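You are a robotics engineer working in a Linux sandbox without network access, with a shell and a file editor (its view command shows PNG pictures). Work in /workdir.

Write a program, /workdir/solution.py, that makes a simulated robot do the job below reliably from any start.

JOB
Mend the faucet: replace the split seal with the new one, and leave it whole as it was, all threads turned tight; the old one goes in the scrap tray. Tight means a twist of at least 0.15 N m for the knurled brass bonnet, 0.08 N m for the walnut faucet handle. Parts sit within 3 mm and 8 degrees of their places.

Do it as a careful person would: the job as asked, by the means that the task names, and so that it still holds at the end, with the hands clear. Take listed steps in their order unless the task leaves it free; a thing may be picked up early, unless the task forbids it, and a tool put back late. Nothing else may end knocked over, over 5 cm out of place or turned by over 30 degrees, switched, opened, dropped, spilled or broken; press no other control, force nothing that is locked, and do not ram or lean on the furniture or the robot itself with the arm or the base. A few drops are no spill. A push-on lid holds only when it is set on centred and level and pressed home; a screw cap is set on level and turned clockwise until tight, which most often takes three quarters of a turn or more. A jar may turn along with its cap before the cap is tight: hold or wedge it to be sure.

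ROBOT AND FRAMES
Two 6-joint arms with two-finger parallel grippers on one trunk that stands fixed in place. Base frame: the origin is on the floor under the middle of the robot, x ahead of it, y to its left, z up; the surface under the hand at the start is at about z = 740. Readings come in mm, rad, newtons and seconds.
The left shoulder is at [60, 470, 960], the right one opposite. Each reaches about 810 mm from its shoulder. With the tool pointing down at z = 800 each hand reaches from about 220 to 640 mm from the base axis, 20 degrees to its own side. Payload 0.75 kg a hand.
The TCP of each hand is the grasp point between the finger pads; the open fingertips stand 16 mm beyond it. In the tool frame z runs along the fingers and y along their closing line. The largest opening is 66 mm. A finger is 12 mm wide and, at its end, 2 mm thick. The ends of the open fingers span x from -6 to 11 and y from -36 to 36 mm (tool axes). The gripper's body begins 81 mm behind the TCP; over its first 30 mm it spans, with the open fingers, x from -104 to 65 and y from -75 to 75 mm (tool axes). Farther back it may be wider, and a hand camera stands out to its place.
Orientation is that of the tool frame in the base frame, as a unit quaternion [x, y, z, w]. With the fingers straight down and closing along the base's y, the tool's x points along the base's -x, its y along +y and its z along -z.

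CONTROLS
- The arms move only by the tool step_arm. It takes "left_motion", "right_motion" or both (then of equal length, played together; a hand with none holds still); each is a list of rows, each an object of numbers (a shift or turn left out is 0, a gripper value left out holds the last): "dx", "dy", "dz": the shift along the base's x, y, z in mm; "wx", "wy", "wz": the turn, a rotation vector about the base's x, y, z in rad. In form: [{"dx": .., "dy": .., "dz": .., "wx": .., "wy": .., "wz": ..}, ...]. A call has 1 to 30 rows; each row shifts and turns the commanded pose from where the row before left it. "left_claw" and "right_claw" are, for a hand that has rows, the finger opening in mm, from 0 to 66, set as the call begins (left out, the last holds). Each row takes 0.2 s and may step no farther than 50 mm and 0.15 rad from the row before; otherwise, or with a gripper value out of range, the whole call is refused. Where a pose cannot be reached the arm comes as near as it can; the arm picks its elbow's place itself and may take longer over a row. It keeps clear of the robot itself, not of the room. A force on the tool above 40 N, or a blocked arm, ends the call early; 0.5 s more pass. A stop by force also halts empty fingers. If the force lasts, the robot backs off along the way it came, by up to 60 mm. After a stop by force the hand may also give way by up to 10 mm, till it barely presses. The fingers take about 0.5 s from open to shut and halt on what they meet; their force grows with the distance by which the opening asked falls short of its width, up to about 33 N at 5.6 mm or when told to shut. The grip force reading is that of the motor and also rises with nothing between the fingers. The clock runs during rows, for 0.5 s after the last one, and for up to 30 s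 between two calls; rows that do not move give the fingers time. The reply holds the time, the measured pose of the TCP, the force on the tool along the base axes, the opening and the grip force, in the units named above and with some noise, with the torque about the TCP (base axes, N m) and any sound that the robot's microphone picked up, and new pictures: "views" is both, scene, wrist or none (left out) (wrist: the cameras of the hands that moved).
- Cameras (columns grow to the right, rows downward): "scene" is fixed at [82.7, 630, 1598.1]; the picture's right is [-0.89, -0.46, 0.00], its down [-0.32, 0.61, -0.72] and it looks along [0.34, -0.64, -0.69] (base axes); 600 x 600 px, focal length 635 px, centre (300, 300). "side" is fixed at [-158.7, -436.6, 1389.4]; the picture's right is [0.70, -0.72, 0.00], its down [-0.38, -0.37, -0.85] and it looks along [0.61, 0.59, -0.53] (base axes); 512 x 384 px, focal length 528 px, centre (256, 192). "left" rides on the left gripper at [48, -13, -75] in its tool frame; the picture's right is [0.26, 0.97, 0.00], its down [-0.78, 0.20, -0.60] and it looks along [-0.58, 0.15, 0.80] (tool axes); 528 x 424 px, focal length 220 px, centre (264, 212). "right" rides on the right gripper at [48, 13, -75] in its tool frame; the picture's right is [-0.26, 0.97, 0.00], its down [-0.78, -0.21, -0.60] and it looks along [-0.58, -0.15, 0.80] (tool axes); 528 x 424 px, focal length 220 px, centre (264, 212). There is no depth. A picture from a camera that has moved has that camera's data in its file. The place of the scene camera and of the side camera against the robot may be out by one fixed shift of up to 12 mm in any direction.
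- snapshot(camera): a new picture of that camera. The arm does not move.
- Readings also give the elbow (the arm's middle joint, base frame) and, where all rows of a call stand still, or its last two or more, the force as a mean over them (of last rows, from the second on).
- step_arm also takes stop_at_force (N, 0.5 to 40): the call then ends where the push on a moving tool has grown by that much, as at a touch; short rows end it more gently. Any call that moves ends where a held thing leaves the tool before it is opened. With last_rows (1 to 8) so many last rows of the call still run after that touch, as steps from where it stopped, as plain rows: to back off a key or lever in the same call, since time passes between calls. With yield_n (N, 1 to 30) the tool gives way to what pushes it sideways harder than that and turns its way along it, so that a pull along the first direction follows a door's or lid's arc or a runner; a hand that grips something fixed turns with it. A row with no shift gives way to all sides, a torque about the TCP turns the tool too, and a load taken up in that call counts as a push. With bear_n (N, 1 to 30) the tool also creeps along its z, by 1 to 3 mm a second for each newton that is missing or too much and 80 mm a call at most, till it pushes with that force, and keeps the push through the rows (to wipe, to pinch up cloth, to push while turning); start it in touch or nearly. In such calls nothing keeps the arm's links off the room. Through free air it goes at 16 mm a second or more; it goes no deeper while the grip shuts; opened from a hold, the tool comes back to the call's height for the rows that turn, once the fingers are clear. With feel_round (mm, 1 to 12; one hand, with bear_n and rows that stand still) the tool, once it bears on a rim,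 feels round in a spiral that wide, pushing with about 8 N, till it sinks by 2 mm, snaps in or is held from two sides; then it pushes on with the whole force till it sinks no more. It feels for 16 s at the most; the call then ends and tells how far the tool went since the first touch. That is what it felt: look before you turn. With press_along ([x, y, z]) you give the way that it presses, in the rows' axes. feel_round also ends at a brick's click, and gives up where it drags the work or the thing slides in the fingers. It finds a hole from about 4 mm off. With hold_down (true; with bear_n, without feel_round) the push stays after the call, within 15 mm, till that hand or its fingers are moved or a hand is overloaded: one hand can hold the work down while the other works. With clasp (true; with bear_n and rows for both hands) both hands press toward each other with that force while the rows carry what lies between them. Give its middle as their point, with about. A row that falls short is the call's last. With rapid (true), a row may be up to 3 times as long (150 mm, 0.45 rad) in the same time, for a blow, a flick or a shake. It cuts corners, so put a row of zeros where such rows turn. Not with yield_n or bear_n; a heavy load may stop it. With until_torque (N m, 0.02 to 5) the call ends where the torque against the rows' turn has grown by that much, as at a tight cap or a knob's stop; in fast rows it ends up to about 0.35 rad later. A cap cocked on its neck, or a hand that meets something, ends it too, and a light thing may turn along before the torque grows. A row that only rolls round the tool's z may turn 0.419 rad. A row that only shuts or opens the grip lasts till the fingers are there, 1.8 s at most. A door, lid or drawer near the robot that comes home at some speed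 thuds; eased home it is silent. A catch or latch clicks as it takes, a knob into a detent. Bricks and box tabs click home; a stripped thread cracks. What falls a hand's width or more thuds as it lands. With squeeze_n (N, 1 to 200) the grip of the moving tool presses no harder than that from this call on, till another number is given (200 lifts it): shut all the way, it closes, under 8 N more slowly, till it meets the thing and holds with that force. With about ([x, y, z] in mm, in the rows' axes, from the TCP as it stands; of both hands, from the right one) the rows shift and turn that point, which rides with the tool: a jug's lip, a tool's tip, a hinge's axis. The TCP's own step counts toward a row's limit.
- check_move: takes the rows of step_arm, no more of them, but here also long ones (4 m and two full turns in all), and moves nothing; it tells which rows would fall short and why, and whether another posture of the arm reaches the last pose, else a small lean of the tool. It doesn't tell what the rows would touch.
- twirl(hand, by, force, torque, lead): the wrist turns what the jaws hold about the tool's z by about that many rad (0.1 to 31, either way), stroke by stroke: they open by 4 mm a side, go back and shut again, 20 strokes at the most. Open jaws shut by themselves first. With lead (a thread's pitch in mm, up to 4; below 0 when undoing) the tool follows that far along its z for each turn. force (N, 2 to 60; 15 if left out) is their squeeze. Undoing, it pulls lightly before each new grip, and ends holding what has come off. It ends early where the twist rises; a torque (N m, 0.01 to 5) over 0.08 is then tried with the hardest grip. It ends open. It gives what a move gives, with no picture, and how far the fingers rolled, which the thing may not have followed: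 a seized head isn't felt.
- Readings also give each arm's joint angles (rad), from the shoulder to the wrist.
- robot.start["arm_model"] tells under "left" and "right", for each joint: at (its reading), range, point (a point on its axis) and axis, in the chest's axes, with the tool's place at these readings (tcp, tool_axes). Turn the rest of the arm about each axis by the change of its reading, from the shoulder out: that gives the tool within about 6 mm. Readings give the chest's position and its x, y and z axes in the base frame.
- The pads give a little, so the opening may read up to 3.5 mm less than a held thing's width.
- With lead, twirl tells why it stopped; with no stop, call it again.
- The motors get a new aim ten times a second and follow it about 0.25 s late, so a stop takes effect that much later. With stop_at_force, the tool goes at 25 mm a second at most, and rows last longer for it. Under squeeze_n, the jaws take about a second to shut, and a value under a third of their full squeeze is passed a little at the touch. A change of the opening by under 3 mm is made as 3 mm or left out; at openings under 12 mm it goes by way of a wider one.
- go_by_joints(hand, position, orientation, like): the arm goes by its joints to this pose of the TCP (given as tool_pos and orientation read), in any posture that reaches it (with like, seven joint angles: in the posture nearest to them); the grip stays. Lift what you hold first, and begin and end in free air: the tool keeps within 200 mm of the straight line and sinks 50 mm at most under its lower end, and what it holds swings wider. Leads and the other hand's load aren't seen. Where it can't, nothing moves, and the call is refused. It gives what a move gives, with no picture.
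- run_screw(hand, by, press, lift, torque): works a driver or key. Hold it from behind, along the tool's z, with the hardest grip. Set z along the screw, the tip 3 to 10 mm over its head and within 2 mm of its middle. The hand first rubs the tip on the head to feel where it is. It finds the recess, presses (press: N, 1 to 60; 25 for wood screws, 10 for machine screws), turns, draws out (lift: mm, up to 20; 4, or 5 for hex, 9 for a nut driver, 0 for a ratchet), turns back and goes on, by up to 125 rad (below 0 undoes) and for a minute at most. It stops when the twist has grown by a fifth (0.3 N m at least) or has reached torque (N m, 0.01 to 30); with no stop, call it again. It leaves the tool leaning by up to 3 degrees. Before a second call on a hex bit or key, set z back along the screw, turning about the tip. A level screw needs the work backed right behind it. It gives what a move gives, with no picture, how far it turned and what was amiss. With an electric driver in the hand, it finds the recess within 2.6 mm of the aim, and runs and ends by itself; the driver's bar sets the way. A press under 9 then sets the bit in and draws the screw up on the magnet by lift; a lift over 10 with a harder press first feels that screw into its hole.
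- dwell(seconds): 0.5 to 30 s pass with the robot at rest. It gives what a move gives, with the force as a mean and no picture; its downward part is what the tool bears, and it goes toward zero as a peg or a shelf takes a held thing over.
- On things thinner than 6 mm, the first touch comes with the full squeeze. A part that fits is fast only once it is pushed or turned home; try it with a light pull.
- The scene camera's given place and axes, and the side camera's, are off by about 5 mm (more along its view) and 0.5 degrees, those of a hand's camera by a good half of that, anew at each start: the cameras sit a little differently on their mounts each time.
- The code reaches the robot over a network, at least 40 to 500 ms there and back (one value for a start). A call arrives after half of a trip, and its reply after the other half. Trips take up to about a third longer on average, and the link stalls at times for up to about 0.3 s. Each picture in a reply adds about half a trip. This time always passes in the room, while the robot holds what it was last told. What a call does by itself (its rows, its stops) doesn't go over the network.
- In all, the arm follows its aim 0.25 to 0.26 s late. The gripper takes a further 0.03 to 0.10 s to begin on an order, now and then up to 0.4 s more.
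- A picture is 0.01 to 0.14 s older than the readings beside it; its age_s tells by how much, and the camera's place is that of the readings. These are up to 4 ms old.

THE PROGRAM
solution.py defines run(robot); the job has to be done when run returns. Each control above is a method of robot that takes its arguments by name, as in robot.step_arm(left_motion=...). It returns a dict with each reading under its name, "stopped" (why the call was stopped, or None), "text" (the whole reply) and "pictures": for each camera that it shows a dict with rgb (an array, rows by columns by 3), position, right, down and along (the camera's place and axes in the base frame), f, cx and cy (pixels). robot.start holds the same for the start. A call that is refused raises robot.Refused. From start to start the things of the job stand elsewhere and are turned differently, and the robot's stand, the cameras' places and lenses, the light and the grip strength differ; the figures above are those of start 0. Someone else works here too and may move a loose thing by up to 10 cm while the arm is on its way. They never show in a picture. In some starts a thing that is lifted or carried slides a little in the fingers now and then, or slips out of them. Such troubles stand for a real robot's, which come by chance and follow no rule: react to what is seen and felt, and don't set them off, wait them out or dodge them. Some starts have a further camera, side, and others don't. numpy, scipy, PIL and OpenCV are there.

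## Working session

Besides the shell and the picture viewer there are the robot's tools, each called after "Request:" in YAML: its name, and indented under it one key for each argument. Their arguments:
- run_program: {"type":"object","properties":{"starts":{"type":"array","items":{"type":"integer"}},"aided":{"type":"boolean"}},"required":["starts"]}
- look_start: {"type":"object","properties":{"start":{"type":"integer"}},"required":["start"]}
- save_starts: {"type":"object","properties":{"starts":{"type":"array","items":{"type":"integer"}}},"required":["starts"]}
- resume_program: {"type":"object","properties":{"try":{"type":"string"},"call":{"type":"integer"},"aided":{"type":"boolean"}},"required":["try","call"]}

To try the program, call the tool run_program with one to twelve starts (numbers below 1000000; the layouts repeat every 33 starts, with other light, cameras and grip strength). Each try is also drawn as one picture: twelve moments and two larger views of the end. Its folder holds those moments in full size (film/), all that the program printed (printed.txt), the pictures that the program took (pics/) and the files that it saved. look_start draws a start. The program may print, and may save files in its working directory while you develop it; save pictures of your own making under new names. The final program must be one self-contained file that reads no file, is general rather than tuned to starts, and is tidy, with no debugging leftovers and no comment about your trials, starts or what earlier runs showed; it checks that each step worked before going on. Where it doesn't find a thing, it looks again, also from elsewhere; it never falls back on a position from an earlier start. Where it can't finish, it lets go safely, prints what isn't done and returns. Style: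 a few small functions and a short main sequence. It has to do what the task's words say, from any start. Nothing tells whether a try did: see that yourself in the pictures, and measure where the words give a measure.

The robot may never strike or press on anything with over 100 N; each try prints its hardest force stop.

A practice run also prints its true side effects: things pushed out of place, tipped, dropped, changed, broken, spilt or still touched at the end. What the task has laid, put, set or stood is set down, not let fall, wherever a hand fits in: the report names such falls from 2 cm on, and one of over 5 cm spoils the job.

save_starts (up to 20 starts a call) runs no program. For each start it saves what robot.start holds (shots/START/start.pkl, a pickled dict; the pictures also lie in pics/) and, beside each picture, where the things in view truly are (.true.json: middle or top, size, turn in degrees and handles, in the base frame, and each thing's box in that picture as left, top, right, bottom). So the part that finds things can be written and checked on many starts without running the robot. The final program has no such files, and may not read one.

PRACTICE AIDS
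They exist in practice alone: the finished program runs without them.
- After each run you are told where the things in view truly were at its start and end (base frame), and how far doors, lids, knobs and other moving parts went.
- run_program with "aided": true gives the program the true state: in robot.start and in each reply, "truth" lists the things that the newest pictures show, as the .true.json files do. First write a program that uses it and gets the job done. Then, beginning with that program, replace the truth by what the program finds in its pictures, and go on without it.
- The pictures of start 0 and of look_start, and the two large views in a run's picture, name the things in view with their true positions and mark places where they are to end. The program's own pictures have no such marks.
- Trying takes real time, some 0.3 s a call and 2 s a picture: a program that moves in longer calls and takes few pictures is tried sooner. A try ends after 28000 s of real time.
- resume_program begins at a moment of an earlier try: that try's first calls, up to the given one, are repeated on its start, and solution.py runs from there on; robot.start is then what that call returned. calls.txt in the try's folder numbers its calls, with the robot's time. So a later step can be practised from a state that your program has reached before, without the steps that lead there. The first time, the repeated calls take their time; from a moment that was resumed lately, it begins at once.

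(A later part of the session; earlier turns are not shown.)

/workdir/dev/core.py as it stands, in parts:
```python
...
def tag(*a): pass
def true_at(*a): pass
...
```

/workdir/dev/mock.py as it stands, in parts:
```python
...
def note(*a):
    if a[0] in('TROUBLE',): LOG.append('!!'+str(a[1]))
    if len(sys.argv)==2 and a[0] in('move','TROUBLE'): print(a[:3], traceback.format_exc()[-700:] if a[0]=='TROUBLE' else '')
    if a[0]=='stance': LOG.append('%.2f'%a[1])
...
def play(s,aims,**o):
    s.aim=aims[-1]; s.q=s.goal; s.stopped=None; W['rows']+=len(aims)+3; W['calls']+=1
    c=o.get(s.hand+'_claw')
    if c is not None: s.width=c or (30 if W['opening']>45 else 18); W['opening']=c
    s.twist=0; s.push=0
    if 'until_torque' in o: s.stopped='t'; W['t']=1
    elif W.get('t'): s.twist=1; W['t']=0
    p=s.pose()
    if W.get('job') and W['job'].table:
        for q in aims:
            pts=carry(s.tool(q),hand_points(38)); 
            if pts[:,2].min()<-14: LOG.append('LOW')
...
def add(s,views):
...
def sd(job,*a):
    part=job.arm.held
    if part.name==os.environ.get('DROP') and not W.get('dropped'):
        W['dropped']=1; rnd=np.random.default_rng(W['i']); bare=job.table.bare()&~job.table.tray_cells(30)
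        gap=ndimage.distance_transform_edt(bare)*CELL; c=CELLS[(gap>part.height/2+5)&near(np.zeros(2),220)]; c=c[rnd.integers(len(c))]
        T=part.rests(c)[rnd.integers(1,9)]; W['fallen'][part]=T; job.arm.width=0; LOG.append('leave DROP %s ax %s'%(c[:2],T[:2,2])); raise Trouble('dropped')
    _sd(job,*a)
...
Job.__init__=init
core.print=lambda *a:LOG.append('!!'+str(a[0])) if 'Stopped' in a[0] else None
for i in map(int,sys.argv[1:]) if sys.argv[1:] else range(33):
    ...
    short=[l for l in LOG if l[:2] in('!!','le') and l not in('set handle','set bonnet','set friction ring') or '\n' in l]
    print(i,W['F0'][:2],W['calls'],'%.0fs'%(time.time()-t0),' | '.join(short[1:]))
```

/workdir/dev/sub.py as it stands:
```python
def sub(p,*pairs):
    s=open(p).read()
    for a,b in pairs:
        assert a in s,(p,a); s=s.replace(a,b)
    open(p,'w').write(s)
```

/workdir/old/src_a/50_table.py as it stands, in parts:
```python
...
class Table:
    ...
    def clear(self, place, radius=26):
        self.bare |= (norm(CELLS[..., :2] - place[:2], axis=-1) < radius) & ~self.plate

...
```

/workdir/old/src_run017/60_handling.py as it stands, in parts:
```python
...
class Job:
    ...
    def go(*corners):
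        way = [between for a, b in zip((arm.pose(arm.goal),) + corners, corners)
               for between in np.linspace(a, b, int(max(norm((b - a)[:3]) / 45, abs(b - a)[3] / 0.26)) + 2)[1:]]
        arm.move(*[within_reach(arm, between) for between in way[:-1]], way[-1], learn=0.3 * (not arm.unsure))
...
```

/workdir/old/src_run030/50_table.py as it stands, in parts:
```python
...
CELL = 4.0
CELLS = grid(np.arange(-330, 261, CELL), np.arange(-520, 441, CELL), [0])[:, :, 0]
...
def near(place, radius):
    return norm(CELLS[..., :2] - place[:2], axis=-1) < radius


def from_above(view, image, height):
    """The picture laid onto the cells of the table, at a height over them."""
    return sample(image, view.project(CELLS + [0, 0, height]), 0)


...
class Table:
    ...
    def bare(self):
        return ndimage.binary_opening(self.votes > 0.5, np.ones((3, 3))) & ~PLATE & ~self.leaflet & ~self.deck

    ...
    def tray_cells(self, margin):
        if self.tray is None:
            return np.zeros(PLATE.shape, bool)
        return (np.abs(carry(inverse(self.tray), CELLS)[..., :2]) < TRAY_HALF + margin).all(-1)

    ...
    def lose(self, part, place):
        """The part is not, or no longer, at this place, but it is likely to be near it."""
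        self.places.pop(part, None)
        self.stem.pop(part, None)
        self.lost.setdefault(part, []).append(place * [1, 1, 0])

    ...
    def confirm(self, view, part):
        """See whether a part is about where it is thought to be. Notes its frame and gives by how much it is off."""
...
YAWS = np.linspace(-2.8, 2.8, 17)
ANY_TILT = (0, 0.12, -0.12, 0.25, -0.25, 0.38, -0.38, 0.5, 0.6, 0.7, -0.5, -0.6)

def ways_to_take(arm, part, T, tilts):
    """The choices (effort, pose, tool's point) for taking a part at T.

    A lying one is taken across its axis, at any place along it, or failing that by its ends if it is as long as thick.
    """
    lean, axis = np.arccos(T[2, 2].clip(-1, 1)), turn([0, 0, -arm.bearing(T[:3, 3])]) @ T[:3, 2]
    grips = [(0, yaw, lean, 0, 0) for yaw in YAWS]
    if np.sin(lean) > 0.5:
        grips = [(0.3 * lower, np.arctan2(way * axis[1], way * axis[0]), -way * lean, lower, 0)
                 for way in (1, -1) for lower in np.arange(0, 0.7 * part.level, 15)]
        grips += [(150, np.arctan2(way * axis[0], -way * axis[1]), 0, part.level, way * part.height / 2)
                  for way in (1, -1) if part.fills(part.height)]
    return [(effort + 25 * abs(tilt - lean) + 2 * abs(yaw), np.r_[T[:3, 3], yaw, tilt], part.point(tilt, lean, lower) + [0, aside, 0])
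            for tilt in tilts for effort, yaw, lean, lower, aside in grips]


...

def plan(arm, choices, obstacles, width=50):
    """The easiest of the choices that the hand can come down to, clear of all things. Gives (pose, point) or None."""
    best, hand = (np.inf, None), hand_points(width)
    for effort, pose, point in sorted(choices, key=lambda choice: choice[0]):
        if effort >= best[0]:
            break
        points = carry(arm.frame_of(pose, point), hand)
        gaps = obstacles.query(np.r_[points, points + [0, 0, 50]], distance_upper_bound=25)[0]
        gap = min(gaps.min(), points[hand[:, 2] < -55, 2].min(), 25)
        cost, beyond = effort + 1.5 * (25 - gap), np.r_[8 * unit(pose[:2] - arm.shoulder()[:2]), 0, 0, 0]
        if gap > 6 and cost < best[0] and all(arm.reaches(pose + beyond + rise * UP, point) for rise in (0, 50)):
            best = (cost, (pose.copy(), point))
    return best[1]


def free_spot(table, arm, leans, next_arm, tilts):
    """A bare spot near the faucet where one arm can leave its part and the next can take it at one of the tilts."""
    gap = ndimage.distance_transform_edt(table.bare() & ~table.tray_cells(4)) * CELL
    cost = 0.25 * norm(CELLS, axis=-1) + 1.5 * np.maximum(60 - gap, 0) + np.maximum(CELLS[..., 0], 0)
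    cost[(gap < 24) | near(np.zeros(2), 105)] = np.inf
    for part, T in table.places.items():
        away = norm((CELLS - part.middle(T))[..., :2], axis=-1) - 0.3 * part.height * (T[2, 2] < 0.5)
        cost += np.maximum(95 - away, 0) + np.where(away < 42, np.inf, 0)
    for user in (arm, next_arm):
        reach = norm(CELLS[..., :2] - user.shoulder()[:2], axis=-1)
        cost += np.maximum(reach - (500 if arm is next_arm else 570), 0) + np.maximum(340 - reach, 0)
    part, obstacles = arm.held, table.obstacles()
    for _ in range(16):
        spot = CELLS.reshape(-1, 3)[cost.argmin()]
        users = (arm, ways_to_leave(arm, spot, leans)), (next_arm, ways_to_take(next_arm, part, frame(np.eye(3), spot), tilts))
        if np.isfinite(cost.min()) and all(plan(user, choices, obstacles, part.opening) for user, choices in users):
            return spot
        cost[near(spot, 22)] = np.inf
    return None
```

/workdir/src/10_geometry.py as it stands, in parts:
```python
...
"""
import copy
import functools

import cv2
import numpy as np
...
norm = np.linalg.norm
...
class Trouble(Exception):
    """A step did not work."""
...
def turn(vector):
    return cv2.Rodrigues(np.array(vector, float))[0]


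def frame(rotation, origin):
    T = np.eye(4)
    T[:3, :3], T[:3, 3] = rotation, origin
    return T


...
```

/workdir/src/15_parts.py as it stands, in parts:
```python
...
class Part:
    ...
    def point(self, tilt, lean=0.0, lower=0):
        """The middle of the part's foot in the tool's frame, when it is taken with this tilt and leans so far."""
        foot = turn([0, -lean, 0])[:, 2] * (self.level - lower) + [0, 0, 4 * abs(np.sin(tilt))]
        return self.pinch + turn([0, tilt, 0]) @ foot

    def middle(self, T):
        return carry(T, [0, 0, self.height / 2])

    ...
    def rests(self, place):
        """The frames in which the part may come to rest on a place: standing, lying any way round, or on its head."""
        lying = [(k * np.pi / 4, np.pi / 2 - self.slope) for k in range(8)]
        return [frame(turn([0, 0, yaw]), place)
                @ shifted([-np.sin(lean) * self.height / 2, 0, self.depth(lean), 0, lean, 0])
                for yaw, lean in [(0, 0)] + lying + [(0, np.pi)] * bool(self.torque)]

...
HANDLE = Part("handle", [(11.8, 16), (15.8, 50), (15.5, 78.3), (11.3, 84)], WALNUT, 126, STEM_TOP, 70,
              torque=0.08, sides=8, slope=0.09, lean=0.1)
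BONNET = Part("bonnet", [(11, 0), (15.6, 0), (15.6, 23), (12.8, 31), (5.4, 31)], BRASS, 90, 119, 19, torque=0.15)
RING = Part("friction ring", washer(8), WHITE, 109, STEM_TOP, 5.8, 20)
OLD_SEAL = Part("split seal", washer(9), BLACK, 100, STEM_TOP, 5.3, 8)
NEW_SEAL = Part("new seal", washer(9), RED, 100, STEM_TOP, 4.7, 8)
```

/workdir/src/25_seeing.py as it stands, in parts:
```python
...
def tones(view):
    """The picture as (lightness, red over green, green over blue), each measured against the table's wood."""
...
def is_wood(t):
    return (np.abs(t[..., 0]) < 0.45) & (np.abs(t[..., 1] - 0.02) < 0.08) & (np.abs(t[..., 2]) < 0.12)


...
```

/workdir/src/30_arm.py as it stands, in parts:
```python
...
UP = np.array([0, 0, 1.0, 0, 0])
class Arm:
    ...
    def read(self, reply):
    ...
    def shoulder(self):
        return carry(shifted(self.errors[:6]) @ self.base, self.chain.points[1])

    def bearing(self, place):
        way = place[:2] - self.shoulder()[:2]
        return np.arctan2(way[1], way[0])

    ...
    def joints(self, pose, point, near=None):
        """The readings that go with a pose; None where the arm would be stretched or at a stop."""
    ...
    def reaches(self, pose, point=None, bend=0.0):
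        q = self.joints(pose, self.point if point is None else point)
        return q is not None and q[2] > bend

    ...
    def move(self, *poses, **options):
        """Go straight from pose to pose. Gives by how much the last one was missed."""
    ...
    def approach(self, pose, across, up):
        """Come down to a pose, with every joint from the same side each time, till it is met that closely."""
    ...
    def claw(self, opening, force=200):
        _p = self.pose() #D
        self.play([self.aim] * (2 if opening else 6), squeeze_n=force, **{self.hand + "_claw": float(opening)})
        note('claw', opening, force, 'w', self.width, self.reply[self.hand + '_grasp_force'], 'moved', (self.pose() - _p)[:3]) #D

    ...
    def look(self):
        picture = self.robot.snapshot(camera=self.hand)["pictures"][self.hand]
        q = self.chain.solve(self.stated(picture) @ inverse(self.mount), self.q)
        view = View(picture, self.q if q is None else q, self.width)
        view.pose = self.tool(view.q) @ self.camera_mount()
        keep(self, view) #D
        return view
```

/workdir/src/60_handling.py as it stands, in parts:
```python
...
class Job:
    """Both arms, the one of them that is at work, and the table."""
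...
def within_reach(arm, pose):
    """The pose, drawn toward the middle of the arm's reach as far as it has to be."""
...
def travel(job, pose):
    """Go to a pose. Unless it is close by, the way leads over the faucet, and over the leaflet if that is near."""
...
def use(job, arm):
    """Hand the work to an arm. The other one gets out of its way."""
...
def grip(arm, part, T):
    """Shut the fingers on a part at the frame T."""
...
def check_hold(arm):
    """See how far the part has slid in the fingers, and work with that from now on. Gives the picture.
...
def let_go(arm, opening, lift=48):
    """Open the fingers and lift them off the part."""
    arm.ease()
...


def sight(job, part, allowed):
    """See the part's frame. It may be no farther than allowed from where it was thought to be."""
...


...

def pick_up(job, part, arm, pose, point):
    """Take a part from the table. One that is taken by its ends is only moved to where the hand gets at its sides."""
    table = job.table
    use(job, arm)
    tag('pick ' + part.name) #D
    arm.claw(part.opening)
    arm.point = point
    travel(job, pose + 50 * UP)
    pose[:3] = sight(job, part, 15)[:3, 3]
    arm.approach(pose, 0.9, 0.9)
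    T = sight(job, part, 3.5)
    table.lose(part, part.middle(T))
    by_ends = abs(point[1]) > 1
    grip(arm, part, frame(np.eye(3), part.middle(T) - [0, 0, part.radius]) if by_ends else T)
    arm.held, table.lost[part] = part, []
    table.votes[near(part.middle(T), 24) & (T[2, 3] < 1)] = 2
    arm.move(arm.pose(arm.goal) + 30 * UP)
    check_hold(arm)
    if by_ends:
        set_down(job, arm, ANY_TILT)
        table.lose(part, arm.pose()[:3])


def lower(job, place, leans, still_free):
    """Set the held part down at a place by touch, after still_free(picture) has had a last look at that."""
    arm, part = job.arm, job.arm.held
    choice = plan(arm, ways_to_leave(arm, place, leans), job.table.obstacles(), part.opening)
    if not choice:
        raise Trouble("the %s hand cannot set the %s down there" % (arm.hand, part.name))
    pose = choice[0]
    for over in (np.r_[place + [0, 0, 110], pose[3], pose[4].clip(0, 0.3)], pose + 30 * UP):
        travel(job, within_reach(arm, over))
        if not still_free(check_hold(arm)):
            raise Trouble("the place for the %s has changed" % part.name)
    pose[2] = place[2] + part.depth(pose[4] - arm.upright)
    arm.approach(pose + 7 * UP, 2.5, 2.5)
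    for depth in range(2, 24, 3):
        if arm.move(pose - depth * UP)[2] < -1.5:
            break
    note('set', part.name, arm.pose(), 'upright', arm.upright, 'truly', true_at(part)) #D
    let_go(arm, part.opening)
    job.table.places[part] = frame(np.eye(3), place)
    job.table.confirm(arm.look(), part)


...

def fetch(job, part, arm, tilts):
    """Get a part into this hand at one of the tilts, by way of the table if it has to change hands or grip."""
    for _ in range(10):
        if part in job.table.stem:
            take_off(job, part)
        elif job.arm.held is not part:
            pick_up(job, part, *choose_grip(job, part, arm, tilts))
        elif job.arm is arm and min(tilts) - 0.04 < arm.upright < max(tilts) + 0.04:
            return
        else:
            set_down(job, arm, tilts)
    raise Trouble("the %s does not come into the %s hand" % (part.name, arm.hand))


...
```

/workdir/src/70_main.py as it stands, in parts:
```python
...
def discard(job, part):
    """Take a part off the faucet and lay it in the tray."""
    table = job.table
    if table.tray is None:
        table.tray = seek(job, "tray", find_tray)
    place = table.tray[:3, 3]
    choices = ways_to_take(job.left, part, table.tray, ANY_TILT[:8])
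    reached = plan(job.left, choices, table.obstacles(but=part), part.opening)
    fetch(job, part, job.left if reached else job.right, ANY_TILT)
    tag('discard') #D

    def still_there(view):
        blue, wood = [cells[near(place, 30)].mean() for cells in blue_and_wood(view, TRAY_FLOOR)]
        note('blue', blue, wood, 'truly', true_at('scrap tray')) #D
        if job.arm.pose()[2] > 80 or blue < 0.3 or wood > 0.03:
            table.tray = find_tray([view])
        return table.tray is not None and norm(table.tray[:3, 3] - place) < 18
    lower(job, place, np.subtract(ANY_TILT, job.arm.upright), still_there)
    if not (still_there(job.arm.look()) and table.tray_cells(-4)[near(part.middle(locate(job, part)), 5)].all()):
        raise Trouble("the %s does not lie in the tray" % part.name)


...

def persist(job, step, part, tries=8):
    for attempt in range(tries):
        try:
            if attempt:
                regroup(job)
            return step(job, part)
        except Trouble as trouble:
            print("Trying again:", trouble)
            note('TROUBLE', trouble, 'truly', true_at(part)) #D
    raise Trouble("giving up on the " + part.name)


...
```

```bash
cd /workdir && cp -r src old/src_run031 && python3 - <<'E'
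import sys,re; sys.path.insert(0,'dev')
from sub import sub
def between(p,a,b,new):
    s=open(p).read(); i=s.index(a); j=s.index(b,i) if b else len(s); open(p,'w').write(s[:i]+new+s[j:])
between('src/50_table.py','def ways_to_take(','def plan(','''def ways_to_take(arm, part, T, tilts, askew=np.inf):
    """The choices (effort, pose, tool's point) for taking a part at T, with the fingers at most so askew to its axis.

    A lying part is taken across its axis, at any place along it.
    """
    lean, axis = np.arccos(T[2, 2].clip(-1, 1)), turn([0, 0, -arm.bearing(T[:3, 3])]) @ T[:3, 2]
    grips = [(yaw, lean, 7 * (lean > 2)) for yaw in YAWS]
    if np.sin(lean) > 0.5:
        grips = [(np.arctan2(way * axis[1], way * axis[0]), -way * lean, lower)
                 for way in (1, -1) for lower in np.arange(0, 0.7 * part.level, 15)]
    return [(25 * abs(tilt - lean) + 2 * abs(yaw) + 0.3 * lower, np.r_[T[:3, 3], yaw, tilt], part.point(tilt, lean, lower))
            for tilt in tilts for yaw, lean, lower in grips if abs(tilt - lean) < askew]


def ways_to_leave(arm, place, leans, best=0.0, yaws=YAWS):
    """The choices for setting the held part down at a place, leaning by one of these angles more than is best."""
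    return [(60 * abs(lean - best) + 2 * abs(yaw),
             np.r_[place + [0, 0, arm.held.depth(lean)], yaw, arm.upright + lean], arm.point)
            for lean in np.add(leans, best) for yaw in yaws if abs(arm.upright + lean) < 1.6]


''')
between('src/50_table.py','def free_spot(',None,'''def free_spots(table, arm, next_arm):
    """Bare spots near the faucet that both arms reach, the handiest first."""
    gap = ndimage.distance_transform_edt(table.bare() & ~table.tray_cells(4)) * CELL
    cost = 0.25 * norm(CELLS, axis=-1) + 1.5 * np.maximum(60 - gap, 0) + np.maximum(CELLS[..., 0], 0)
    cost[(gap < 24) | near(np.zeros(2), 105)] = np.inf
    for part, T in table.places.items():
        away = norm((CELLS - part.middle(T))[..., :2], axis=-1) - 0.3 * part.height * (T[2, 2] < 0.5)
        cost += np.maximum(95 - away, 0) + np.where(away < 42, np.inf, 0)
    for user in (arm, next_arm):
        reach = norm(CELLS[..., :2] - user.shoulder()[:2], axis=-1)
        cost += np.maximum(reach - (500 if arm is next_arm else 570), 0) + np.maximum(340 - reach, 0)
    spots = []
    while len(spots) < 18 and np.isfinite(cost.min()):
        spots.append(CELLS.reshape(-1, 3)[cost.argmin()])
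        cost[near(spots[-1], 20 + 2 * len(spots))] = np.inf
    return spots


def handovers(table, arm, next_arm, tilts):
    """Spots for the held part, each with the choices for leaving it and for taking it again.

    It is to stand if it can. Else it is to lie so that the next grip is better for standing it up, or lie anyhow.
    """
    part, spots = arm.held, free_spots(table, arm, next_arm)
    leaning = np.arange(-5, 6) / 5 * part.lean
    for leans, spot in product(([0], leaning), spots):
        yield spot, ways_to_leave(arm, spot, leans), ways_to_take(next_arm, part, frame(np.eye(3), spot), tilts)
    lying = -np.sign(arm.upright) * (np.pi / 2 - part.slope)
    for askew, spot, yaw in product((1.05, np.inf), spots, sorted(YAWS[::2], key=abs)):
        T = frame(turn([0, 0, arm.bearing(spot) + yaw]) @ turn([0, -lying, 0]), spot + [0, 0, part.depth(lying)])
        yield spot, ways_to_leave(arm, spot, leaning, lying, [yaw]), ways_to_take(next_arm, part, T, ANY_TILT, askew)
''')
sub('src/10_geometry.py',("import copy\nimport functools\n","import copy\nimport functools\nfrom itertools import product\n"))
between('src/60_handling.py','def pick_up(','def fetch(','''def pick_up(job, part, arm, pose, point):
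    """Take a loose part from the table."""
    table = job.table
    use(job, arm)
    tag('pick ' + part.name) #D
    arm.claw(part.opening)
    arm.point = point
    travel(job, pose + 50 * UP)
    pose[:3] = sight(job, part, 15)[:3, 3]
    arm.approach(pose, 0.9, 0.9)
    T = sight(job, part, 3.5)
    table.lose(part, part.middle(T))
    grip(arm, part, T)
    arm.held, table.lost[part] = part, []
    table.votes[near(part.middle(T), 24) & (T[2, 3] < 1)] = 2
    arm.move(arm.pose(arm.goal) + 30 * UP)
    check_hold(arm)


def lower(job, place, choices, still_free):
    """Set the held part down at a place by touch, after still_free(picture) has had a last look at that."""
    arm, part = job.arm, job.arm.held
    choice = plan(arm, choices, job.table.obstacles(), part.opening)
    if not choice:
        raise Trouble("the %s hand cannot set the %s down there" % (arm.hand, part.name))
    pose = choice[0]
    for over in (np.r_[place + [0, 0, 110], pose[3], pose[4].clip(0, 0.3)], pose + 30 * UP):
        travel(job, within_reach(arm, over))
        if not still_free(check_hold(arm)):
            raise Trouble("the place for the %s has changed" % part.name)
    lean = pose[4] - arm.upright
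    pose[2] = place[2] + part.depth(lean)
    arm.approach(pose + 7 * UP, 2.5, 2.5)
    for depth in range(2, 24, 3):
        if arm.move(pose - depth * UP)[2] < -1.5:
            break
    note('set', part.name, arm.pose(), 'upright', arm.upright, 'truly', true_at(part)) #D
    let_go(arm, part.opening)
    job.table.places[part] = frame(np.eye(3), place)
    job.table.confirm(arm.look(), part)
    return lean


def set_down(job, next_arm, tilts):
    """Leave the held part on the table, where the next arm can take it at one of these tilts."""
    arm, table, part, obstacles = job.arm, job.table, job.arm.held, job.table.obstacles()
    tag('set ' + part.name) #D
    for spot, leaves, takes in handovers(table, arm, next_arm, tilts):
        if plan(arm, leaves, obstacles, part.opening) and plan(next_arm, takes, obstacles, part.opening):
            break
    else:
        raise Trouble("there is no room on the table for the " + part.name)

    def still_free(view):
        covered = from_above(view, ~is_wood(tones(view)), 0)[near(spot, 18)].mean()
        note('covered', covered) #D
        if covered > 0.25 and arm.pose()[2] > 80 and abs(arm.upright) < 0.75:
            table.votes[near(spot, 26)] = -9
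            return False
        return True
    if abs(lower(job, spot, leaves, still_free)) > 0.3 or abs(arm.upright) > 0.8:
        table.lose(part, spot)


''')
sub('src/60_handling.py',('''after still_free(picture) has had a last look at that."""''','''after still_free(picture) has had a last look at that.

    Gives by how much the part leant when it was let go.
    """'''))
sub('src/70_main.py',("    lower(job, place, np.subtract(ANY_TILT, job.arm.upright), still_there)","    lower(job, place, ways_to_leave(job.arm, place, np.subtract(ANY_TILT, job.arm.upright)), still_there)"))
between('src/70_main.py','def persist(',None,'''def works(step, *arguments):
    try:
        step(*arguments)
    except Trouble as trouble:
        print("Trouble:", trouble)
        note('TROUBLE', trouble, 'truly', true_at(arguments[-1]) if isinstance(arguments[-1], Part) else '') #D
        return False
    return True


def persist(job, step, part, tries=8):
    """Try a step till it works. Tells whether it did."""
    ready = True
    for _ in range(tries):
        if ready and works(step, job, part):
            return True
        ready = works(regroup, job)
    return False


def withdraw(job):
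    """Set down what a hand still holds, and take the hands clear."""
    if job.arm.held:
        works(set_down, job, job.arm, ANY_TILT)
    works(rest, job)


STEPS = [(park, HANDLE), (park, BONNET), (park, RING), (discard, OLD_SEAL),
         (mount, NEW_SEAL), (mount, RING), (mount, BONNET), (mount, HANDLE)]


def run(robot):
    job, undone = Job(robot), list(STEPS)
    if works(survey, job):
        for step, part in STEPS:
            if persist(job, step, part):
                undone.remove((step, part))
            elif step is not discard or part in job.table.stem or job.arm.held:
                break
        withdraw(job)
    names = ["%s the %s" % (step.__name__, part.name) for step, part in undone]
    print("Not done: %s." % ", ".join(names) if undone else "The faucet is mended.")
''')
sub('dev/mock.py',("if 'Stopped' in a[0] else None","if 'Not done' in a[0] else None"),
("gap>part.height/2+5)&near(np.zeros(2),220)]","gap>part.height/2+5)&near(np.zeros(2),float(os.environ.get('R',220)))]"),
("np.random.default_rng(W['i'])","np.random.default_rng(W['i']+int(os.environ.get('SEED',0)))"),
("T=part.rests(c)[rnd.integers(1,9)]","T=part.rests(c)[rnd.integers(1,10 if part.torque else 9)]"),
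("short[1:]","short"))
E
grep -n '.\{121,\}' src/*.py | grep -v '#D$' | cut -c1-200; (R=160 DROP=handle timeout 570 python3 dev/mock.py > /tmp/m1.txt 2>&1 & R=160 DROP=bonnet timeout 570 python3 dev/mock.py > /tmp/m2.txt 2>&1; wait); sed 's/leave //g; s/!!dropped | //; s/| split seal.*tilt 0\.[0-9]* //; s/lean/L/g; s/tilt/T/g; s/handle /h/g; s/bonnet /b/g; s/  */ /g' /tmp/m1.txt /tmp/m2.txt | cut -c1-200
```

```text
src/50_table.py:205:    return [(25 * abs(tilt - lean) + 2 * abs(yaw) + 0.3 * lower, np.r_[T[:3, 3], yaw, tilt], part.point(tilt, lean, lower))
0 [470. 110.] 377 7s DROP [ 50. 120.] ax [-0.7 -0.7] | split seal l L 0.25 T 0.25
1 [420. 110.] 414 7s DROP [-114. -108.] ax [-1. 0.] | !!dropped
2 [370. 60.] 414 7s DROP [ 58. -104.] ax [0. 1.] | !!dropped
3 [370. 60.] 389 6s DROP [ 46. 128.] ax [1. 0.] | !!dropped
4 [470. 60.] 465 5s DROP [-102. -76.] ax [0. 0.] | !!dropped
5 [470. 60.] 467 5s DROP [-114. 68.] ax [ 0.7 -0.7] | !!dropped
6 [370. 60.] 389 6s DROP [ 26. 152.] ax [-1. 0.] | !!dropped
7 [420. 110.] 414 7s DROP [122. 44.] ax [-0.7 -0.7] | !!dropped
8 [470. 160.] 389 5s DROP [-10. 144.] ax [0. 1.] | split seal l L 0.12 T 0.12
9 [470. 210.] 354 3s DROP [ 18. 120.] ax [ 0.7 -0.7] | !!dropped
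10 [370. 60.] 389 4s DROP [ 6. 148.] ax [0. 0.] | !!dropped
11 [470. 60.] 467 5s DROP [-118. -60.] ax [0.7 0.7] | !!dropped
12 [420. 10.] 491 7s DROP [-110. -28.] ax [0. 1.] | !!dropped
13 [420. 110.] 389 4s DROP [-62. 144.] ax [ 0.7 -0.7] | !!dropped
14 [470. 160.] 380 6s DROP [-142. 20.] ax [ 0.7 -0.7] | split seal l L 0.12 T 0.12
15 [470. 60.] 466 5s DROP [ 54. 140.] ax [-0. -1.] | !!dropped
16 [420. 110.] 414 6s DROP [-118. 4.] ax [-0.7 -0.7] | !!dropped
17 [470. 60.] 466 5s DROP [-18. 156.] ax [ 0.7 -0.7] | !!dropped
18 [470. 60.] 466 5s DROP [-70. 96.] ax [-0.7 0.7] | !!dropped
19 [370. 60.] 414 6s DROP [ -6. 128.] ax [-0.7 0.7] | !!dropped
20 [470. 210.] 354 4s DROP [ 54. -120.] ax [0. 1.] | split seal l L -0.25 T -0.25
21 [420. 10.] 491 6s DROP [-122. 40.] ax [ 0.7 -0.7] | !!dropped
22 [470. 60.] 467 5s DROP [ 30. 120.] ax [-0.7 0.7] | !!dropped
23 [370. 60.] 414 5s DROP [-90. 80.] ax [-0. -1.] | !!dropped
24 [470. 60.] 467 5s DROP [-110. 44.] ax [0. 1.] | !!dropped
25 [370. 60.] 389 5s DROP [ 54. 120.] ax [0.7 0.7] | !!dropped
26 [470. 60.] 492 6s DROP [-102. 52.] ax [-1. 0.] | !!dropped
27 [470. 60.] 466 5s DROP [-158. -16.] ax [-0. -1.] | !!dropped
28 [420. 110.] 389 4s DROP [-106. -64.] ax [ 0.7 -0.7] | !!dropped
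29 [370. 60.] 389 6s DROP [-74. 104.] ax [1. 0.] | !!dropped
30 [420. 10.] 466 6s DROP [-138. -4.] ax [0. 1.] | split seal r L -0.12 T 0.38
31 [370. 10.] 411 6s DROP [ 50. 116.] ax [0. 0.] | !!dropped
32 [470. 160.] 389 5s DROP [ 62. -132.] ax [0.7 0.7] | !!dropped
0 [470. 110.] 384 5s DROP [62. 80.] ax [-0.71 -0.71] | split seal l L 0.25 T 0.25
1 [420. 110.] 421 6s DROP [-82. -16.] ax [-1. 0.] | !!dropped
2 [370. 60.] 421 6s DROP [ 66. -92.] ax [0. 1.] | !!dropped
3 [370. 60.] 396 6s DROP [ 54. 104.] ax [1. 0.] | !!dropped
4 [470. 60.] 472 5s DROP [-54. -72.] ax [0. 0.] | !!dropped
5 [470. 60.] 474 5s DROP [-10. 96.] ax [ 0.71 -0.71] | !!dropped
6 [370. 60.] 396 6s DROP [-62. 92.] ax [-1. 0.] | !!dropped
7 [420. 110.] 421 8s DROP [134. 32.] ax [-0.71 -0.71] | !!dropped
8 [470. 160.] 396 5s DROP [ 6. 124.] ax [0. 1.] | split seal l L 0.12 T 0.12
9 [470. 210.] 361 4s DROP [ 2. 148.] ax [ 0.71 -0.71] | !!dropped
10 [370. 60.] 396 4s DROP [ 34. -100.] ax [0. 0.] | !!dropped
11 [470. 60.] 474 5s DROP [-102. -36.] ax [0.71 0.71] | !!dropped
12 [420. 10.] 498 6s DROP [ 2. -116.] ax [0. 1.] | !!dropped
13 [420. 110.] 396 5s DROP [ 62. 124.] ax [ 0.71 -0.71] | !!dropped
14 [470. 160.] 387 5s DROP [-122. -60.] ax [ 0.71 -0.71] | split seal l L 0.12 T 0.12
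15 [470. 60.] 473 5s DROP [78. 80.] ax [-0. -1.] | !!dropped
16 [420. 110.] 421 6s DROP [-78. -4.] ax [-0.71 -0.71] | !!dropped
17 [470. 60.] 473 5s DROP [ 30. -152.] ax [ 0.71 -0.71] | !!dropped
18 [470. 60.] 473 5s DROP [74. 84.] ax [-0.71 0.71] | !!dropped
19 [370. 60.] 421 6s DROP [-42. 104.] ax [-0.71 0.71] | !!dropped
20 [470. 210.] 361 4s DROP [ 70. 124.] ax [0. 1.] | split seal l L -0.25 T -0.25
21 [420. 10.] 498 6s DROP [-94. -92.] ax [ 0.71 -0.71] | !!dropped
22 [470. 60.] 474 5s DROP [ 26. 112.] ax [-0.71 0.71] | !!dropped
23 [370. 60.] 421 6s DROP [-114. 0.] ax [-0. -1.] | !!dropped
24 [470. 60.] 474 5s DROP [-90. 124.] ax [0. 1.] | !!dropped
25 [370. 60.] 396 5s DROP [-78. -20.] ax [0.71 0.71] | !!dropped
26 [470. 60.] 499 7s DROP [74. 76.] ax [-1. 0.] | !!dropped
27 [470. 60.] 473 5s DROP [-158. -4.] ax [-0. -1.] | !!dropped
28 [420. 110.] 396 5s DROP [-54. 116.] ax [ 0.71 -0.71] | !!dropped
29 [370. 60.] 396 7s DROP [86. 64.] ax [1. 0.] | !!dropped
30 [420. 10.] 473 6s DROP [-130. -4.] ax [0. 1.] | split seal r L -0.12 T 0.38
31 [370. 10.] 418 6s DROP [-30. 128.] ax [0. 0.] | !!dropped
32 [470. 160.] 396 5s DROP [ 74. 140.] ax [0.71 0.71] | !!dropped
```

```bash
cd /workdir && head -4 /tmp/m2.txt | cut -c1-300; R=160 DROP=bonnet python3 dev/mock.py 3 | sed 's/  */ /g' | tail -150 | cut -c1-100 | awk 'NR%3==0' | head -30; grep -n "def lg" -A9 dev/mock.py
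```

```text
0 [470. 110.] 384 5s leave DROP [62. 80.] ax [-0.71 -0.71] | !!dropped | leave split seal l lean 0.25 tilt 0.25
1 [420. 110.] 421 6s leave DROP [-82. -16.] ax [-1.  0.] | !!dropped
2 [370.  60.] 421 6s leave DROP [ 66. -92.] ax [0. 1.] | !!dropped
3 [370.  60.] 396 6s leave DROP [ 54. 104.] ax [1. 0.] | !!dropped
('move', 'l', array([ 0., -0., 135., 0., 0.])) 
('move', 'l', array([ 0., -0., 150., 0., 0.])) 
('move', 'l', array([ -46. , -104. , 30. , 1.05, 0. ])) 
('move', 'l', array([ -46. , -104. , -5. , 1.05, 0. ])) 
('move', 'l', array([ -46. , -104. , -14. , 1.05, 0. ])) 
('move', 'l', array([ -46. , -104. , -23. , 1.05, 0. ])) 
('move', 'r', array([-52.47, -89.7 , 254. , 0.9 , 0. ])) 
('move', 'r', array([ -9.32, -114.94, 244. , 0. , 0.3 ])) 
('move', 'r', array([ -67.62, -115.59, 244. , 0. , -0.15])) 
('move', 'r', array([ -46. , -104. , 30. , -1.4 , -0.12])) 
('move', 'r', array([ 1. , -233. , 20. , 1.4 , -0.12])) 
('move', 'r', array([ 1. , -233. , -4. , 1.4 , -0.12])) 
('move', 'r', array([ 1. , -233. , -13. , 1.4 , -0.12])) 
('move', 'r', array([ 1. , -233. , 29. , 1.4 , -0.12])) 
('move', 'l', array([-91. , -97. , 9. , 1.05, 0. ])) 
('move', 'l', array([ 0., 0., 155., 0., 0.])) 
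('move', 'l', array([ 0., -0., 131., -0., 0.])) 
('move', 'l', array([ 0., -0., 116., -0., 0.])) 
('move', 'l', array([ 0., -0., 101., -0., 0.])) 
('move', 'l', array([ 0., -0., 96., 0., 0.])) 
('move', 'l', array([-106. , 0. , 9. , 0.35, 0. ])) 
('move', 'l', array([ 0., 0., 155., 0., 0.])) 
('move', 'l', array([ 0., -0., 131., -0., 0.])) 
('move', 'l', array([ 0., -0., 116., -0., 0.])) 
('move', 'l', array([ 0., 0., 111., 0., 0.])) 
('move', 'l', array([ 6. , 132. , 50. , -2.45, 0. ])) 
('move', 'l', array([ 0., 0., 156., 0., 0.])) 
('move', 'l', array([ 0., -0., 113., 0., 0.])) 
('move', 'l', array([ 0., -0., 98., 0., 0.])) 
('move', 'l', array([ 0. , 0. , 92.3, 0. , 0. ])) 
58:def lg(arm,opening,lift=48):
59-    if arm.held:
60-        p=arm.pose(); lean=p[4]-arm.upright; part=arm.held; W['fallen'].pop(part,None)
61-        if abs(lean)<=part.lean+.02: W['left'][part]=frame(np.eye(3),p[:3]*[1,1,0])
62-        else:
63-            R=turn([0,0,arm.bearing(p)+p[3]])@turn([0,-np.sign(lean)*(np.pi/2-part.slope),0]); W['left'][part]=frame(R,np.r_[p[:2],part.depth(np.pi/2-part.slope)]); W['fallen'][part]=W['left'][part]
64-        if abs(lean)>.02 or abs(arm.upright)>.8: LOG.append('leave %s %s lean %.2f tilt %.2f'%(part.name,arm.hand[0],lean,p[4]))
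65-    _lg(arm,opening,lift)
66-core.let_go=lg
67-_sd=set_down
```

```bash
cd /workdir && python3 - <<'E'
import sys; sys.path.insert(0,'dev')
from sub import sub
sub('dev/mock.py',("W['fallen'][part]=T; job.arm.width=0;","W['fallen'][part]=T; travel(job,within_reach(job.arm,[-40,40,165,0,.2])); job.arm.width=0;"),
("if abs(lean)>.02 or abs(arm.upright)>.8:","if part.torque and (abs(lean)>.02 or abs(arm.upright)>.5):"))
sub('src/50_table.py',("""    return [(25 * abs(tilt - lean) + 2 * abs(yaw) + 0.3 * lower, np.r_[T[:3, 3], yaw, tilt], part.point(tilt, lean, lower))
""","""    return [(25 * abs(tilt - lean) + 2 * abs(yaw) + 0.3 * lower,
             np.r_[T[:3, 3], yaw, tilt], part.point(tilt, lean, lower))
"""))
E
(R=160 DROP=handle timeout 570 python3 dev/mock.py > /tmp/m1.txt 2>&1 & R=160 DROP=bonnet timeout 570 python3 dev/mock.py > /tmp/m2.txt 2>&1; wait); sed 's/leave //g; s/| !!dropped //; s/lean/L/g; s/tilt/T/g; s/handle //g; s/bonnet //g; s/  */ /g; s/DROP //' /tmp/m1.txt /tmp/m2.txt | cut -c1-170
```

```text
0 [470. 110.] 262 9s [62. 80.] ax [-0.71 -0.71] | !!no hand gets at the | !!no hand gets at the | !!no hand gets at the | !!no hand gets at the | !!no hand gets at the | 
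1 [420. 110.] 311 7s [-82. -16.] ax [-1. 0.] | !!no hand gets at the | !!no hand gets at the | !!no hand gets at the | !!no hand gets at the | !!no hand gets at the | !!n
2 [370. 60.] 314 9s [ 66. -92.] ax [0. 1.] | !!no hand gets at the | !!no hand gets at the | !!no hand gets at the | !!no hand gets at the | !!no hand gets at the | !!no 
3 [370. 60.] 426 18s [ 54. 104.] ax [1. 0.] | l L 1.57 T 0.12 | l L 0.22 T -0.75
4 [470. 60.] 504 12s [-54. -72.] ax [0. 0.] | l L 2.01 T -0.75 | l L 0.33 T -0.74
5 [470. 60.] 473 8s [-10. 96.] ax [ 0.71 -0.71] | l L -0.55 T 1.02
6 [370. 60.] 396 14s [-62. 92.] ax [-1. 0.] | l L 0.55 T -0.64
7 [420. 110.] 311 15s [134. 32.] ax [-0.71 -0.71] | !!no hand gets at the | !!no hand gets at the | !!no hand gets at the | !!no hand gets at the | !!no hand gets at the 
8 [470. 160.] 396 8s [ 6. 124.] ax [0. 1.] | l L 0.22 T -0.65
9 [470. 210.] 260 6s [ 2. 148.] ax [ 0.71 -0.71] | !!no hand gets at the | !!no hand gets at the | !!no hand gets at the | !!no hand gets at the | !!no hand gets at the |
10 [370. 60.] 428 9s [ 34. -100.] ax [0. 0.] | l L 2.12 T -0.52 | l L 0.33 T -0.74
11 [470. 60.] 503 11s [-102. -36.] ax [0.71 0.71] | l L 1.79 T -0.03 | l L 0.33 T -0.54
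12 [420. 10.] 178 5s [ 2. -116.] ax [0. 1.] | !!no hand gets at the new seal | <lambda>
 Table.finds=lambda s,v,p,any_way=False:[find(s,v,p)]
 ~~~~^^^^^^^
 File "/workdir/dev/mock.py", line 55, in find
 else: s.places[part]=W['left'][part]
 ~~~~~~~~~^^^^^^
KeyError: <core.Part object at 0x7f1a8f15d480>

13 [420. 110.] 382 23s [ 62. 124.] ax [ 0.71 -0.71] | l L -1.57 T 0.25 | !!the left arm does not reach that far | !!the left arm does not reach that far | !!the left arm 
14 [470. 160.] 308 19s [-122. -60.] ax [ 0.71 -0.71] | !!the left arm does not reach that far | !!the left arm does not reach that far | !!the left arm does not reach tha
15 [470. 60.] 287 11s [78. 80.] ax [-0. -1.] | !!no hand gets at the | !!no hand gets at the | !!no hand gets at the | !!no hand gets at the | !!no hand gets at the | !!n
16 [420. 110.] 311 11s [-78. -4.] ax [-0.71 -0.71] | !!no hand gets at the | !!no hand gets at the | !!no hand gets at the | !!no hand gets at the | !!no hand gets at the
17 [470. 60.] 477 8s [ 30. -152.] ax [ 0.71 -0.71] | r L -0.55 T 1.02
18 [470. 60.] 473 9s [74. 84.] ax [-0.71 0.71] | l L 0.33 T -0.74
19 [370. 60.] 311 7s [-42. 104.] ax [-0.71 0.71] | !!no hand gets at the | !!no hand gets at the | !!no hand gets at the | !!no hand gets at the | !!no hand gets at the |
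20 [470. 210.] 260 7s [ 70. 124.] ax [0. 1.] | !!no hand gets at the | !!no hand gets at the | !!no hand gets at the | !!no hand gets at the | !!no hand gets at the | !!n
21 [420. 10.] 530 12s [-94. -92.] ax [ 0.71 -0.71] | l L -1.57 T 0.25 | l L 0.33 T -0.74
22 [470. 60.] 503 11s [ 26. 112.] ax [-0.71 0.71] | l L 1.57 T 0.00 | l L 0.22 T -0.65
23 [370. 60.] 421 7s [-114. 0.] ax [-0. -1.] | l L -0.33 T 0.74
24 [470. 60.] 473 6s [-90. 124.] ax [0. 1.] | l L 0.22 T -0.65
25 [370. 60.] 176 4s [-78. -20.] ax [0.71 0.71] | !!no hand gets at the new seal | <lambda>
 Table.finds=lambda s,v,p,any_way=False:[find(s,v,p)]
 ~~~~^^^^^^^
 File "/workdir/dev/mock.py", line 55, in find
 else: s.places[part]=W['left'][part]
 ~~~~~~~~~^^^^^^
KeyError: <core.Part object at 0x7f1a8f15d480>

26 [470. 60.] 311 12s [74. 76.] ax [-1. 0.] | !!no hand gets at the | !!no hand gets at the | !!no hand gets at the | !!no hand gets at the | !!no hand gets at the | !!no
27 [470. 60.] 286 6s [-158. -4.] ax [-0. -1.] | !!no hand gets at the | !!no hand gets at the | !!no hand gets at the | !!no hand gets at the | !!no hand gets at the | !!
28 [420. 110.] 305 9s [-54. 116.] ax [ 0.71 -0.71] | l L -1.57 T 0.12 | !!the left arm does not reach that far | !!the left arm does not reach that far | !!the left arm d
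29 [370. 60.] 286 10s [86. 64.] ax [1. 0.] | !!no hand gets at the | !!no hand gets at the | !!no hand gets at the | !!no hand gets at the | !!no hand gets at the | !!no 
30 [420. 10.] 475 8s [-130. -4.] ax [0. 1.] | l L 0.55 T -0.64
31 [370. 10.] 448 14s [-30. 128.] ax [0. 0.] | l L 2.01 T -0.75 | l L -0.55 T 1.02
32 [470. 160.] 426 9s [ 74. 140.] ax [0.71 0.71] | l L -1.57 T 0.38 | l L -0.44 T 0.53
```

```bash
cd /workdir; cat /tmp/m1.txt | head -3; for s in 14 28; do R=160 DROP=bonnet timeout 200 python3 -u dev/mock.py $s | sed 's/  */ /g' | grep -m2 -B3 -A14 "TROUBLE.*reach" | cut -c1-150 | head -24; done
```

```text
('move', 'l', array([-114. , 96. , 3.06, 0.35, 0.74])) 
('move', 'l', array([-114. , 96. , 0.06, 0.35, 0.74])) 
('move', 'l', array([-114. , 96. , -2.94, 0.35, 0.74])) 
('TROUBLE', Trouble('the left arm does not reach that far'), 'truly') ^^^^^^^^
 File "/workdir/src/60_handling.py", line 234, in set_down
 if abs(lower(job, spot, leaves, still_free)) > 0.3 or abs(arm.upright) > 0.8:
 ~~~~~^^^^^^^^^^^^^^^^^^^^^^^^^^^^^^^
 File "/workdir/src/60_handling.py", line 208, in lower
 if arm.move(pose - depth * UP)[2] < -1.5:
 ~~~~~~~~^^^^^^^^^^^^^^^^^^^
 File "/workdir/src/30_arm.py", line 141, in move
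 start, end, aims = self.pose(self.goal), self.solved(poses[-1]), []
 ~~~~~~~~~~~^^^^^^^^^^^
 File "/workdir/src/30_arm.py", line 133, in solved
 raise Trouble("the %s arm does not reach that far" % self.hand)
core.Trouble: the left arm does not reach that far

('move', 'l', array([-114. , 96. , 110. , 0.35, 0.3 ])) 
--
('move', 'l', array([-114. , 96. , 3.06, 0.35, 0.74])) 
('move', 'l', array([-114. , 96. , 0.06, 0.35, 0.74])) 
('move', 'l', array([-114. , 96. , -2.94, 0.35, 0.74])) 
('TROUBLE', Trouble('the left arm does not reach that far'), 'truly') ^^^^^^^^
 File "/workdir/src/60_handling.py", line 234, in set_down
('move', 'l', array([-84.43, 113.65, 76. , 1.05, 0. ])) 
('move', 'l', array([-70. , 108. , 65.6 , 0.34, 0.38])) 
('move', 'l', array([-70. , 108. , 24.6 , 0.34, 0.38])) 
('TROUBLE', Trouble('the left arm does not reach that far'), 'truly') /src/70_main.py", line 60, in mount
 fetch(job, part, arm, mounting_tilts(job, part))
 ~~~~~^^^^^^^^^^^^^^^^^^^^^^^^^^^^^^^^^^^^^^^^^^^
 File "/workdir/src/60_handling.py", line 244, in fetch
 pick_up(job, part, *choose_grip(job, part, arm, tilts))
 ~~~~~~~^^^^^^^^^^^^^^^^^^^^^^^^^^^^^^^^^^^^^^^^^^^^^^^^
 File "/workdir/src/60_handling.py", line 180, in pick_up
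 arm.approach(pose, 0.9, 0.9)
 ~~~~~~~~~~~~^^^^^^^^^^^^^^^^
 File "/workdir/src/30_arm.py", line 162, in approach
 goal = self.solved(pose)
 File "/workdir/src/30_arm.py", line 133, in solved
 raise Trouble("the %s arm does not reach that far" % self.hand)
core.Trouble: the left arm does not reach that far

('move', 'l', array([-70. , 108. , 54.6 , 0.34, 0.38])) 
('move', 'l', array([-70. , 108. , 65.6 , 0.34, 0.38])) 
('move', 'l', array([-70. , 108. , 24.6 , 0.34, 0.38])) 
('TROUBLE', Trouble('the left arm does not reach that far'), 'truly') /src/70_main.py", line 60, in mount
 fetch(job, part, arm, mounting_tilts(job, part))
 ~~~~~^^^^^^^^^^^^^^^^^^^^^^^^^^^^^^^^^^^^^^^^^^^Traceback (most recent call last):
  File "/workdir/dev/mock.py", line 92, in <module>
    print(i,W['F0'][:2],W['calls'],'%.0fs'%(time.time()-t0),' | '.join(short))
    ~~~~~^^^^^^^^^^^^^^^^^^^^^^^^^^^^^^^^^^^^^^^^^^^^^^^^^^^^^^^^^^^^^^^^^^^^^
BrokenPipeError: [Errno 32] Broken pipe
Traceback (most recent call last):
  File "/workdir/dev/mock.py", line 92, in <module>
    print(i,W['F0'][:2],W['calls'],'%.0fs'%(time.time()-t0),' | '.join(short))
    ~~~~~^^^^^^^^^^^^^^^^^^^^^^^^^^^^^^^^^^^^^^^^^^^^^^^^^^^^^^^^^^^^^^^^^^^^^
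BrokenPipeError: [Errno 32] Broken pipe
```

```bash
cd /workdir && python3 - <<'E'
import sys; sys.path.insert(0,'dev')
from sub import sub
sub('src/50_table.py',("""        if gap > 6 and cost < best[0] and all(arm.reaches(pose + beyond + rise * UP, point) for rise in (0, 50)):
""","""        margins = beyond, beyond + 50 * UP, -beyond - 12 * UP
        if gap > 6 and cost < best[0] and all(arm.reaches(pose + margin, point) for margin in margins):
"""))
sub('dev/mock.py',("s.twist=0; s.push=0\n","s.twist=0; s.push=0\n    if s.held and s.pose()[2]<-4: s.q=s.joints(s.pose()+3*UP,s.point)\n"),("' | '.join(short))","' | '.join(short),flush=True)"))
E
cat dev/an29.py; grep -h "TROUBLE.*left the tool\|DROPPED" runs/02[3-9]*/notes.txt runs/03*/notes.txt | grep -c . 
```

```text
# Monte Carlo: can a fallen part be taken?
from core import *
import core
class R:
    def __init__(s,i): s.start=pickle.load(open(f'/workdir/shots/{i%33}/start.pkl','rb'))
part={'h':HANDLE,'b':BONNET,'r':RING}[sys.argv[1]]; rnd=np.random.default_rng(0); ims=[]
for run in ['027_start62','027_start40','027_start44','027_start45','027_start41','027_start53']:
    V=load(run); F0=V[-1].F0; arms=[Arm(R(int(run[9:])),h) for h in ('left','right')]
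    for a in arms: a.base=frame(np.eye(3),-F0)
    t=Table([v for v in V if v.tag=='survey' and v.hand=='left'],arms[0].shoulder()); del t.stem[HANDLE]
    im=cv2.resize(np.uint8(t.bare()*120+PLATE*60)[...,None].repeat(3,2),None,fx=4,fy=4,interpolation=0); n=[0,0]
    for k in range(70):
        c=turn([0,0,rnd.uniform(1.2,5)])@[rnd.uniform(45,130),0,0]
        if part.torque and (c[0]<-F0[0]+176+part.radius or t.leaflet[near(c,30)].any()): continue
        T=part.rests(c+[0,0,7.5*on_plate(c)])[rnd.integers(1,9) if part.torque else 0]; T=frame(np.eye(3),c)@frame(turn([0,0,rnd.uniform(-.4,.4)]),0)@frame(np.eye(3),-c)@T
        pts=rod_points(T[:3,3],carry(T,[0,0,part.height]),part.radius)
        if ((pts[:,0]>40)&(pts[:,0]<68)&(abs(pts[:,1])<26)).any() or (pts[:,0]<-F0[0]+176).any(): continue
        t.places={part:T}; ob=t.obstacles(but=part)
        ok=any(plan(a,ways_to_take(a,part,T,ANY_TILT),ob,part.opening) for a in arms); n[ok]+=1
        p=[(int(q[1]+520),int(q[0]+330)) for q in carry(T,[[0,0,0],[0,0,part.height]])]
        col=(0,255,0) if ok else (0,0,255); cv2.line(im,p[0],p[1],col,1); cv2.circle(im,p[1],3,col,-1)
    print(run,n); ims.append(im[100:500,300:740][::-1,::-1])
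cv2.imwrite('v/a%s.png'%sys.argv[1],np.vstack([np.hstack(ims[:3]),np.hstack(ims[3:])]))
85
```

```bash
cd /workdir && cat > dev/e13.py <<'E'

# parts are toppled from low down, to practise standing them up
_set_down, _survey, _DROP = set_down, survey, {}
def survey(job):
    _DROP['rnd'] = np.random.default_rng(int(job.left.robot.start['pictures']['left']['rgb'].sum()))
    _DROP['todo'] = [HANDLE, BONNET]
    _survey(job)
def set_down(job, next_arm, tilts):
    arm, rnd = job.arm, _DROP['rnd']
    if arm.held in _DROP['todo']:
        _DROP['todo'].remove(arm.held)
        spots = free_spots(job.table, arm, arm)
        for _ in range(60):
            spot = spots[rnd.integers(8)]
            lean = rnd.choice([-1, 1]) * (0.5 if arm.held is HANDLE else 1.0)
            c = plan(arm, ways_to_leave(arm, spot + [0, 0, 14], [lean], 0, [rnd.uniform(-2.5, 2.5)]), job.table.obstacles(), 50)
            if c:
                travel(job, within_reach(arm, np.r_[spot + [0, 0, 110], c[0][3], 0.2]))
                travel(job, c[0])
                arm.claw(arm.held.opening); arm.move(within_reach(arm, c[0] + 60 * UP)); arm.claw(0)
                note('DROPPED', arm.held.name, 'at', arm.pose())
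                raise Trouble('INJECTED topple of the ' + arm.held.name)
    _set_down(job, next_arm, tilts)
E
(R=240 DROP=handle timeout 500 python3 dev/mock.py 0 1 2 3 4 5 6 7 8 9 10 11 12 13 14 28 > /tmp/m1.txt 2>&1 & R=160 DROP=bonnet timeout 500 python3 dev/mock.py 3 4 5 6 10 11 13 14 17 21 28 31 32 > /tmp/m2.txt 2>&1; wait); sed 's/leave //g; s/| !!dropped //; s/lean/L/g; s/tilt/T/g; s/handle //g; s/bonnet //g; s/  */ /g; s/DROP //' /tmp/m1.txt /tmp/m2.txt | cut -c1-150
```

```text
0 [470. 110.] 357 4s [ 42. 224.] ax [-0.7 -0.7] | l L -0.00 T -0.78
1 [420. 110.] 388 7s [-118. 64.] ax [-1. 0.] | l L 0.10 T -1.00
2 [370. 60.] 392 7s [ 62. -104.] ax [0. 1.] | r L -0.10 T 1.50
3 [370. 60.] 396 17s [ 54. 168.] ax [1. 0.] | l L 1.48 T -0.00 | l L 0.00 T -0.88
4 [470. 60.] 336 65s [-114. -52.] ax [0. 0.] | !!there is no room on the table for the | !!there is no room on the table for the | !!there is no room 
5 [470. 60.] 473 7s [-134. 68.] ax [ 0.7 -0.7] | l L -1.48 T 0.25 | l L 0.00 T -1.10
3 [370. 60.] 398 15s [ 54. 104.] ax [1. 0.] | l L 1.57 T 0.12 | l L 0.22 T -0.75
4 [470. 60.] 479 10s [-54. -72.] ax [0. 0.] | l L 2.01 T -0.75 | l L 0.33 T -0.74
5 [470. 60.] 449 7s [-10. 96.] ax [ 0.71 -0.71] | l L -0.55 T 1.02
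6 [370. 60.] 371 12s [-62. 92.] ax [-1. 0.] | l L 0.55 T -0.64
10 [370. 60.] 402 8s [ 34. -100.] ax [0. 0.] | l L 2.12 T -0.52 | l L 0.33 T -0.74
11 [470. 60.] 477 11s [-102. -36.] ax [0.71 0.71] | l L 1.79 T -0.03 | l L 0.33 T -0.54
13 [420. 110.] 400 9s [ 62. 124.] ax [ 0.71 -0.71] | l L -1.57 T 0.25 | l L -0.55 T 0.77
14 [470. 160.] 361 6s [-122. -60.] ax [ 0.71 -0.71] | l L -0.22 T 0.85
17 [470. 60.] 452 7s [ 30. -152.] ax [ 0.71 -0.71] | r L -0.55 T 1.02
21 [420. 10.] 496 11s [-94. -92.] ax [ 0.71 -0.71] | l L -1.57 T 0.25 | l L 0.33 T -0.74
28 [420. 110.] 399 11s [-54. 116.] ax [ 0.71 -0.71] | l L -1.57 T 0.12 | l L 0.33 T -0.74
31 [370. 10.] 423 15s [-30. 128.] ax [0. 0.] | l L 2.01 T -0.75 | l L -0.55 T 1.02
32 [470. 160.] 399 10s [ 74. 140.] ax [0.71 0.71] | l L -1.57 T 0.38 | l L -0.44 T 0.53
```

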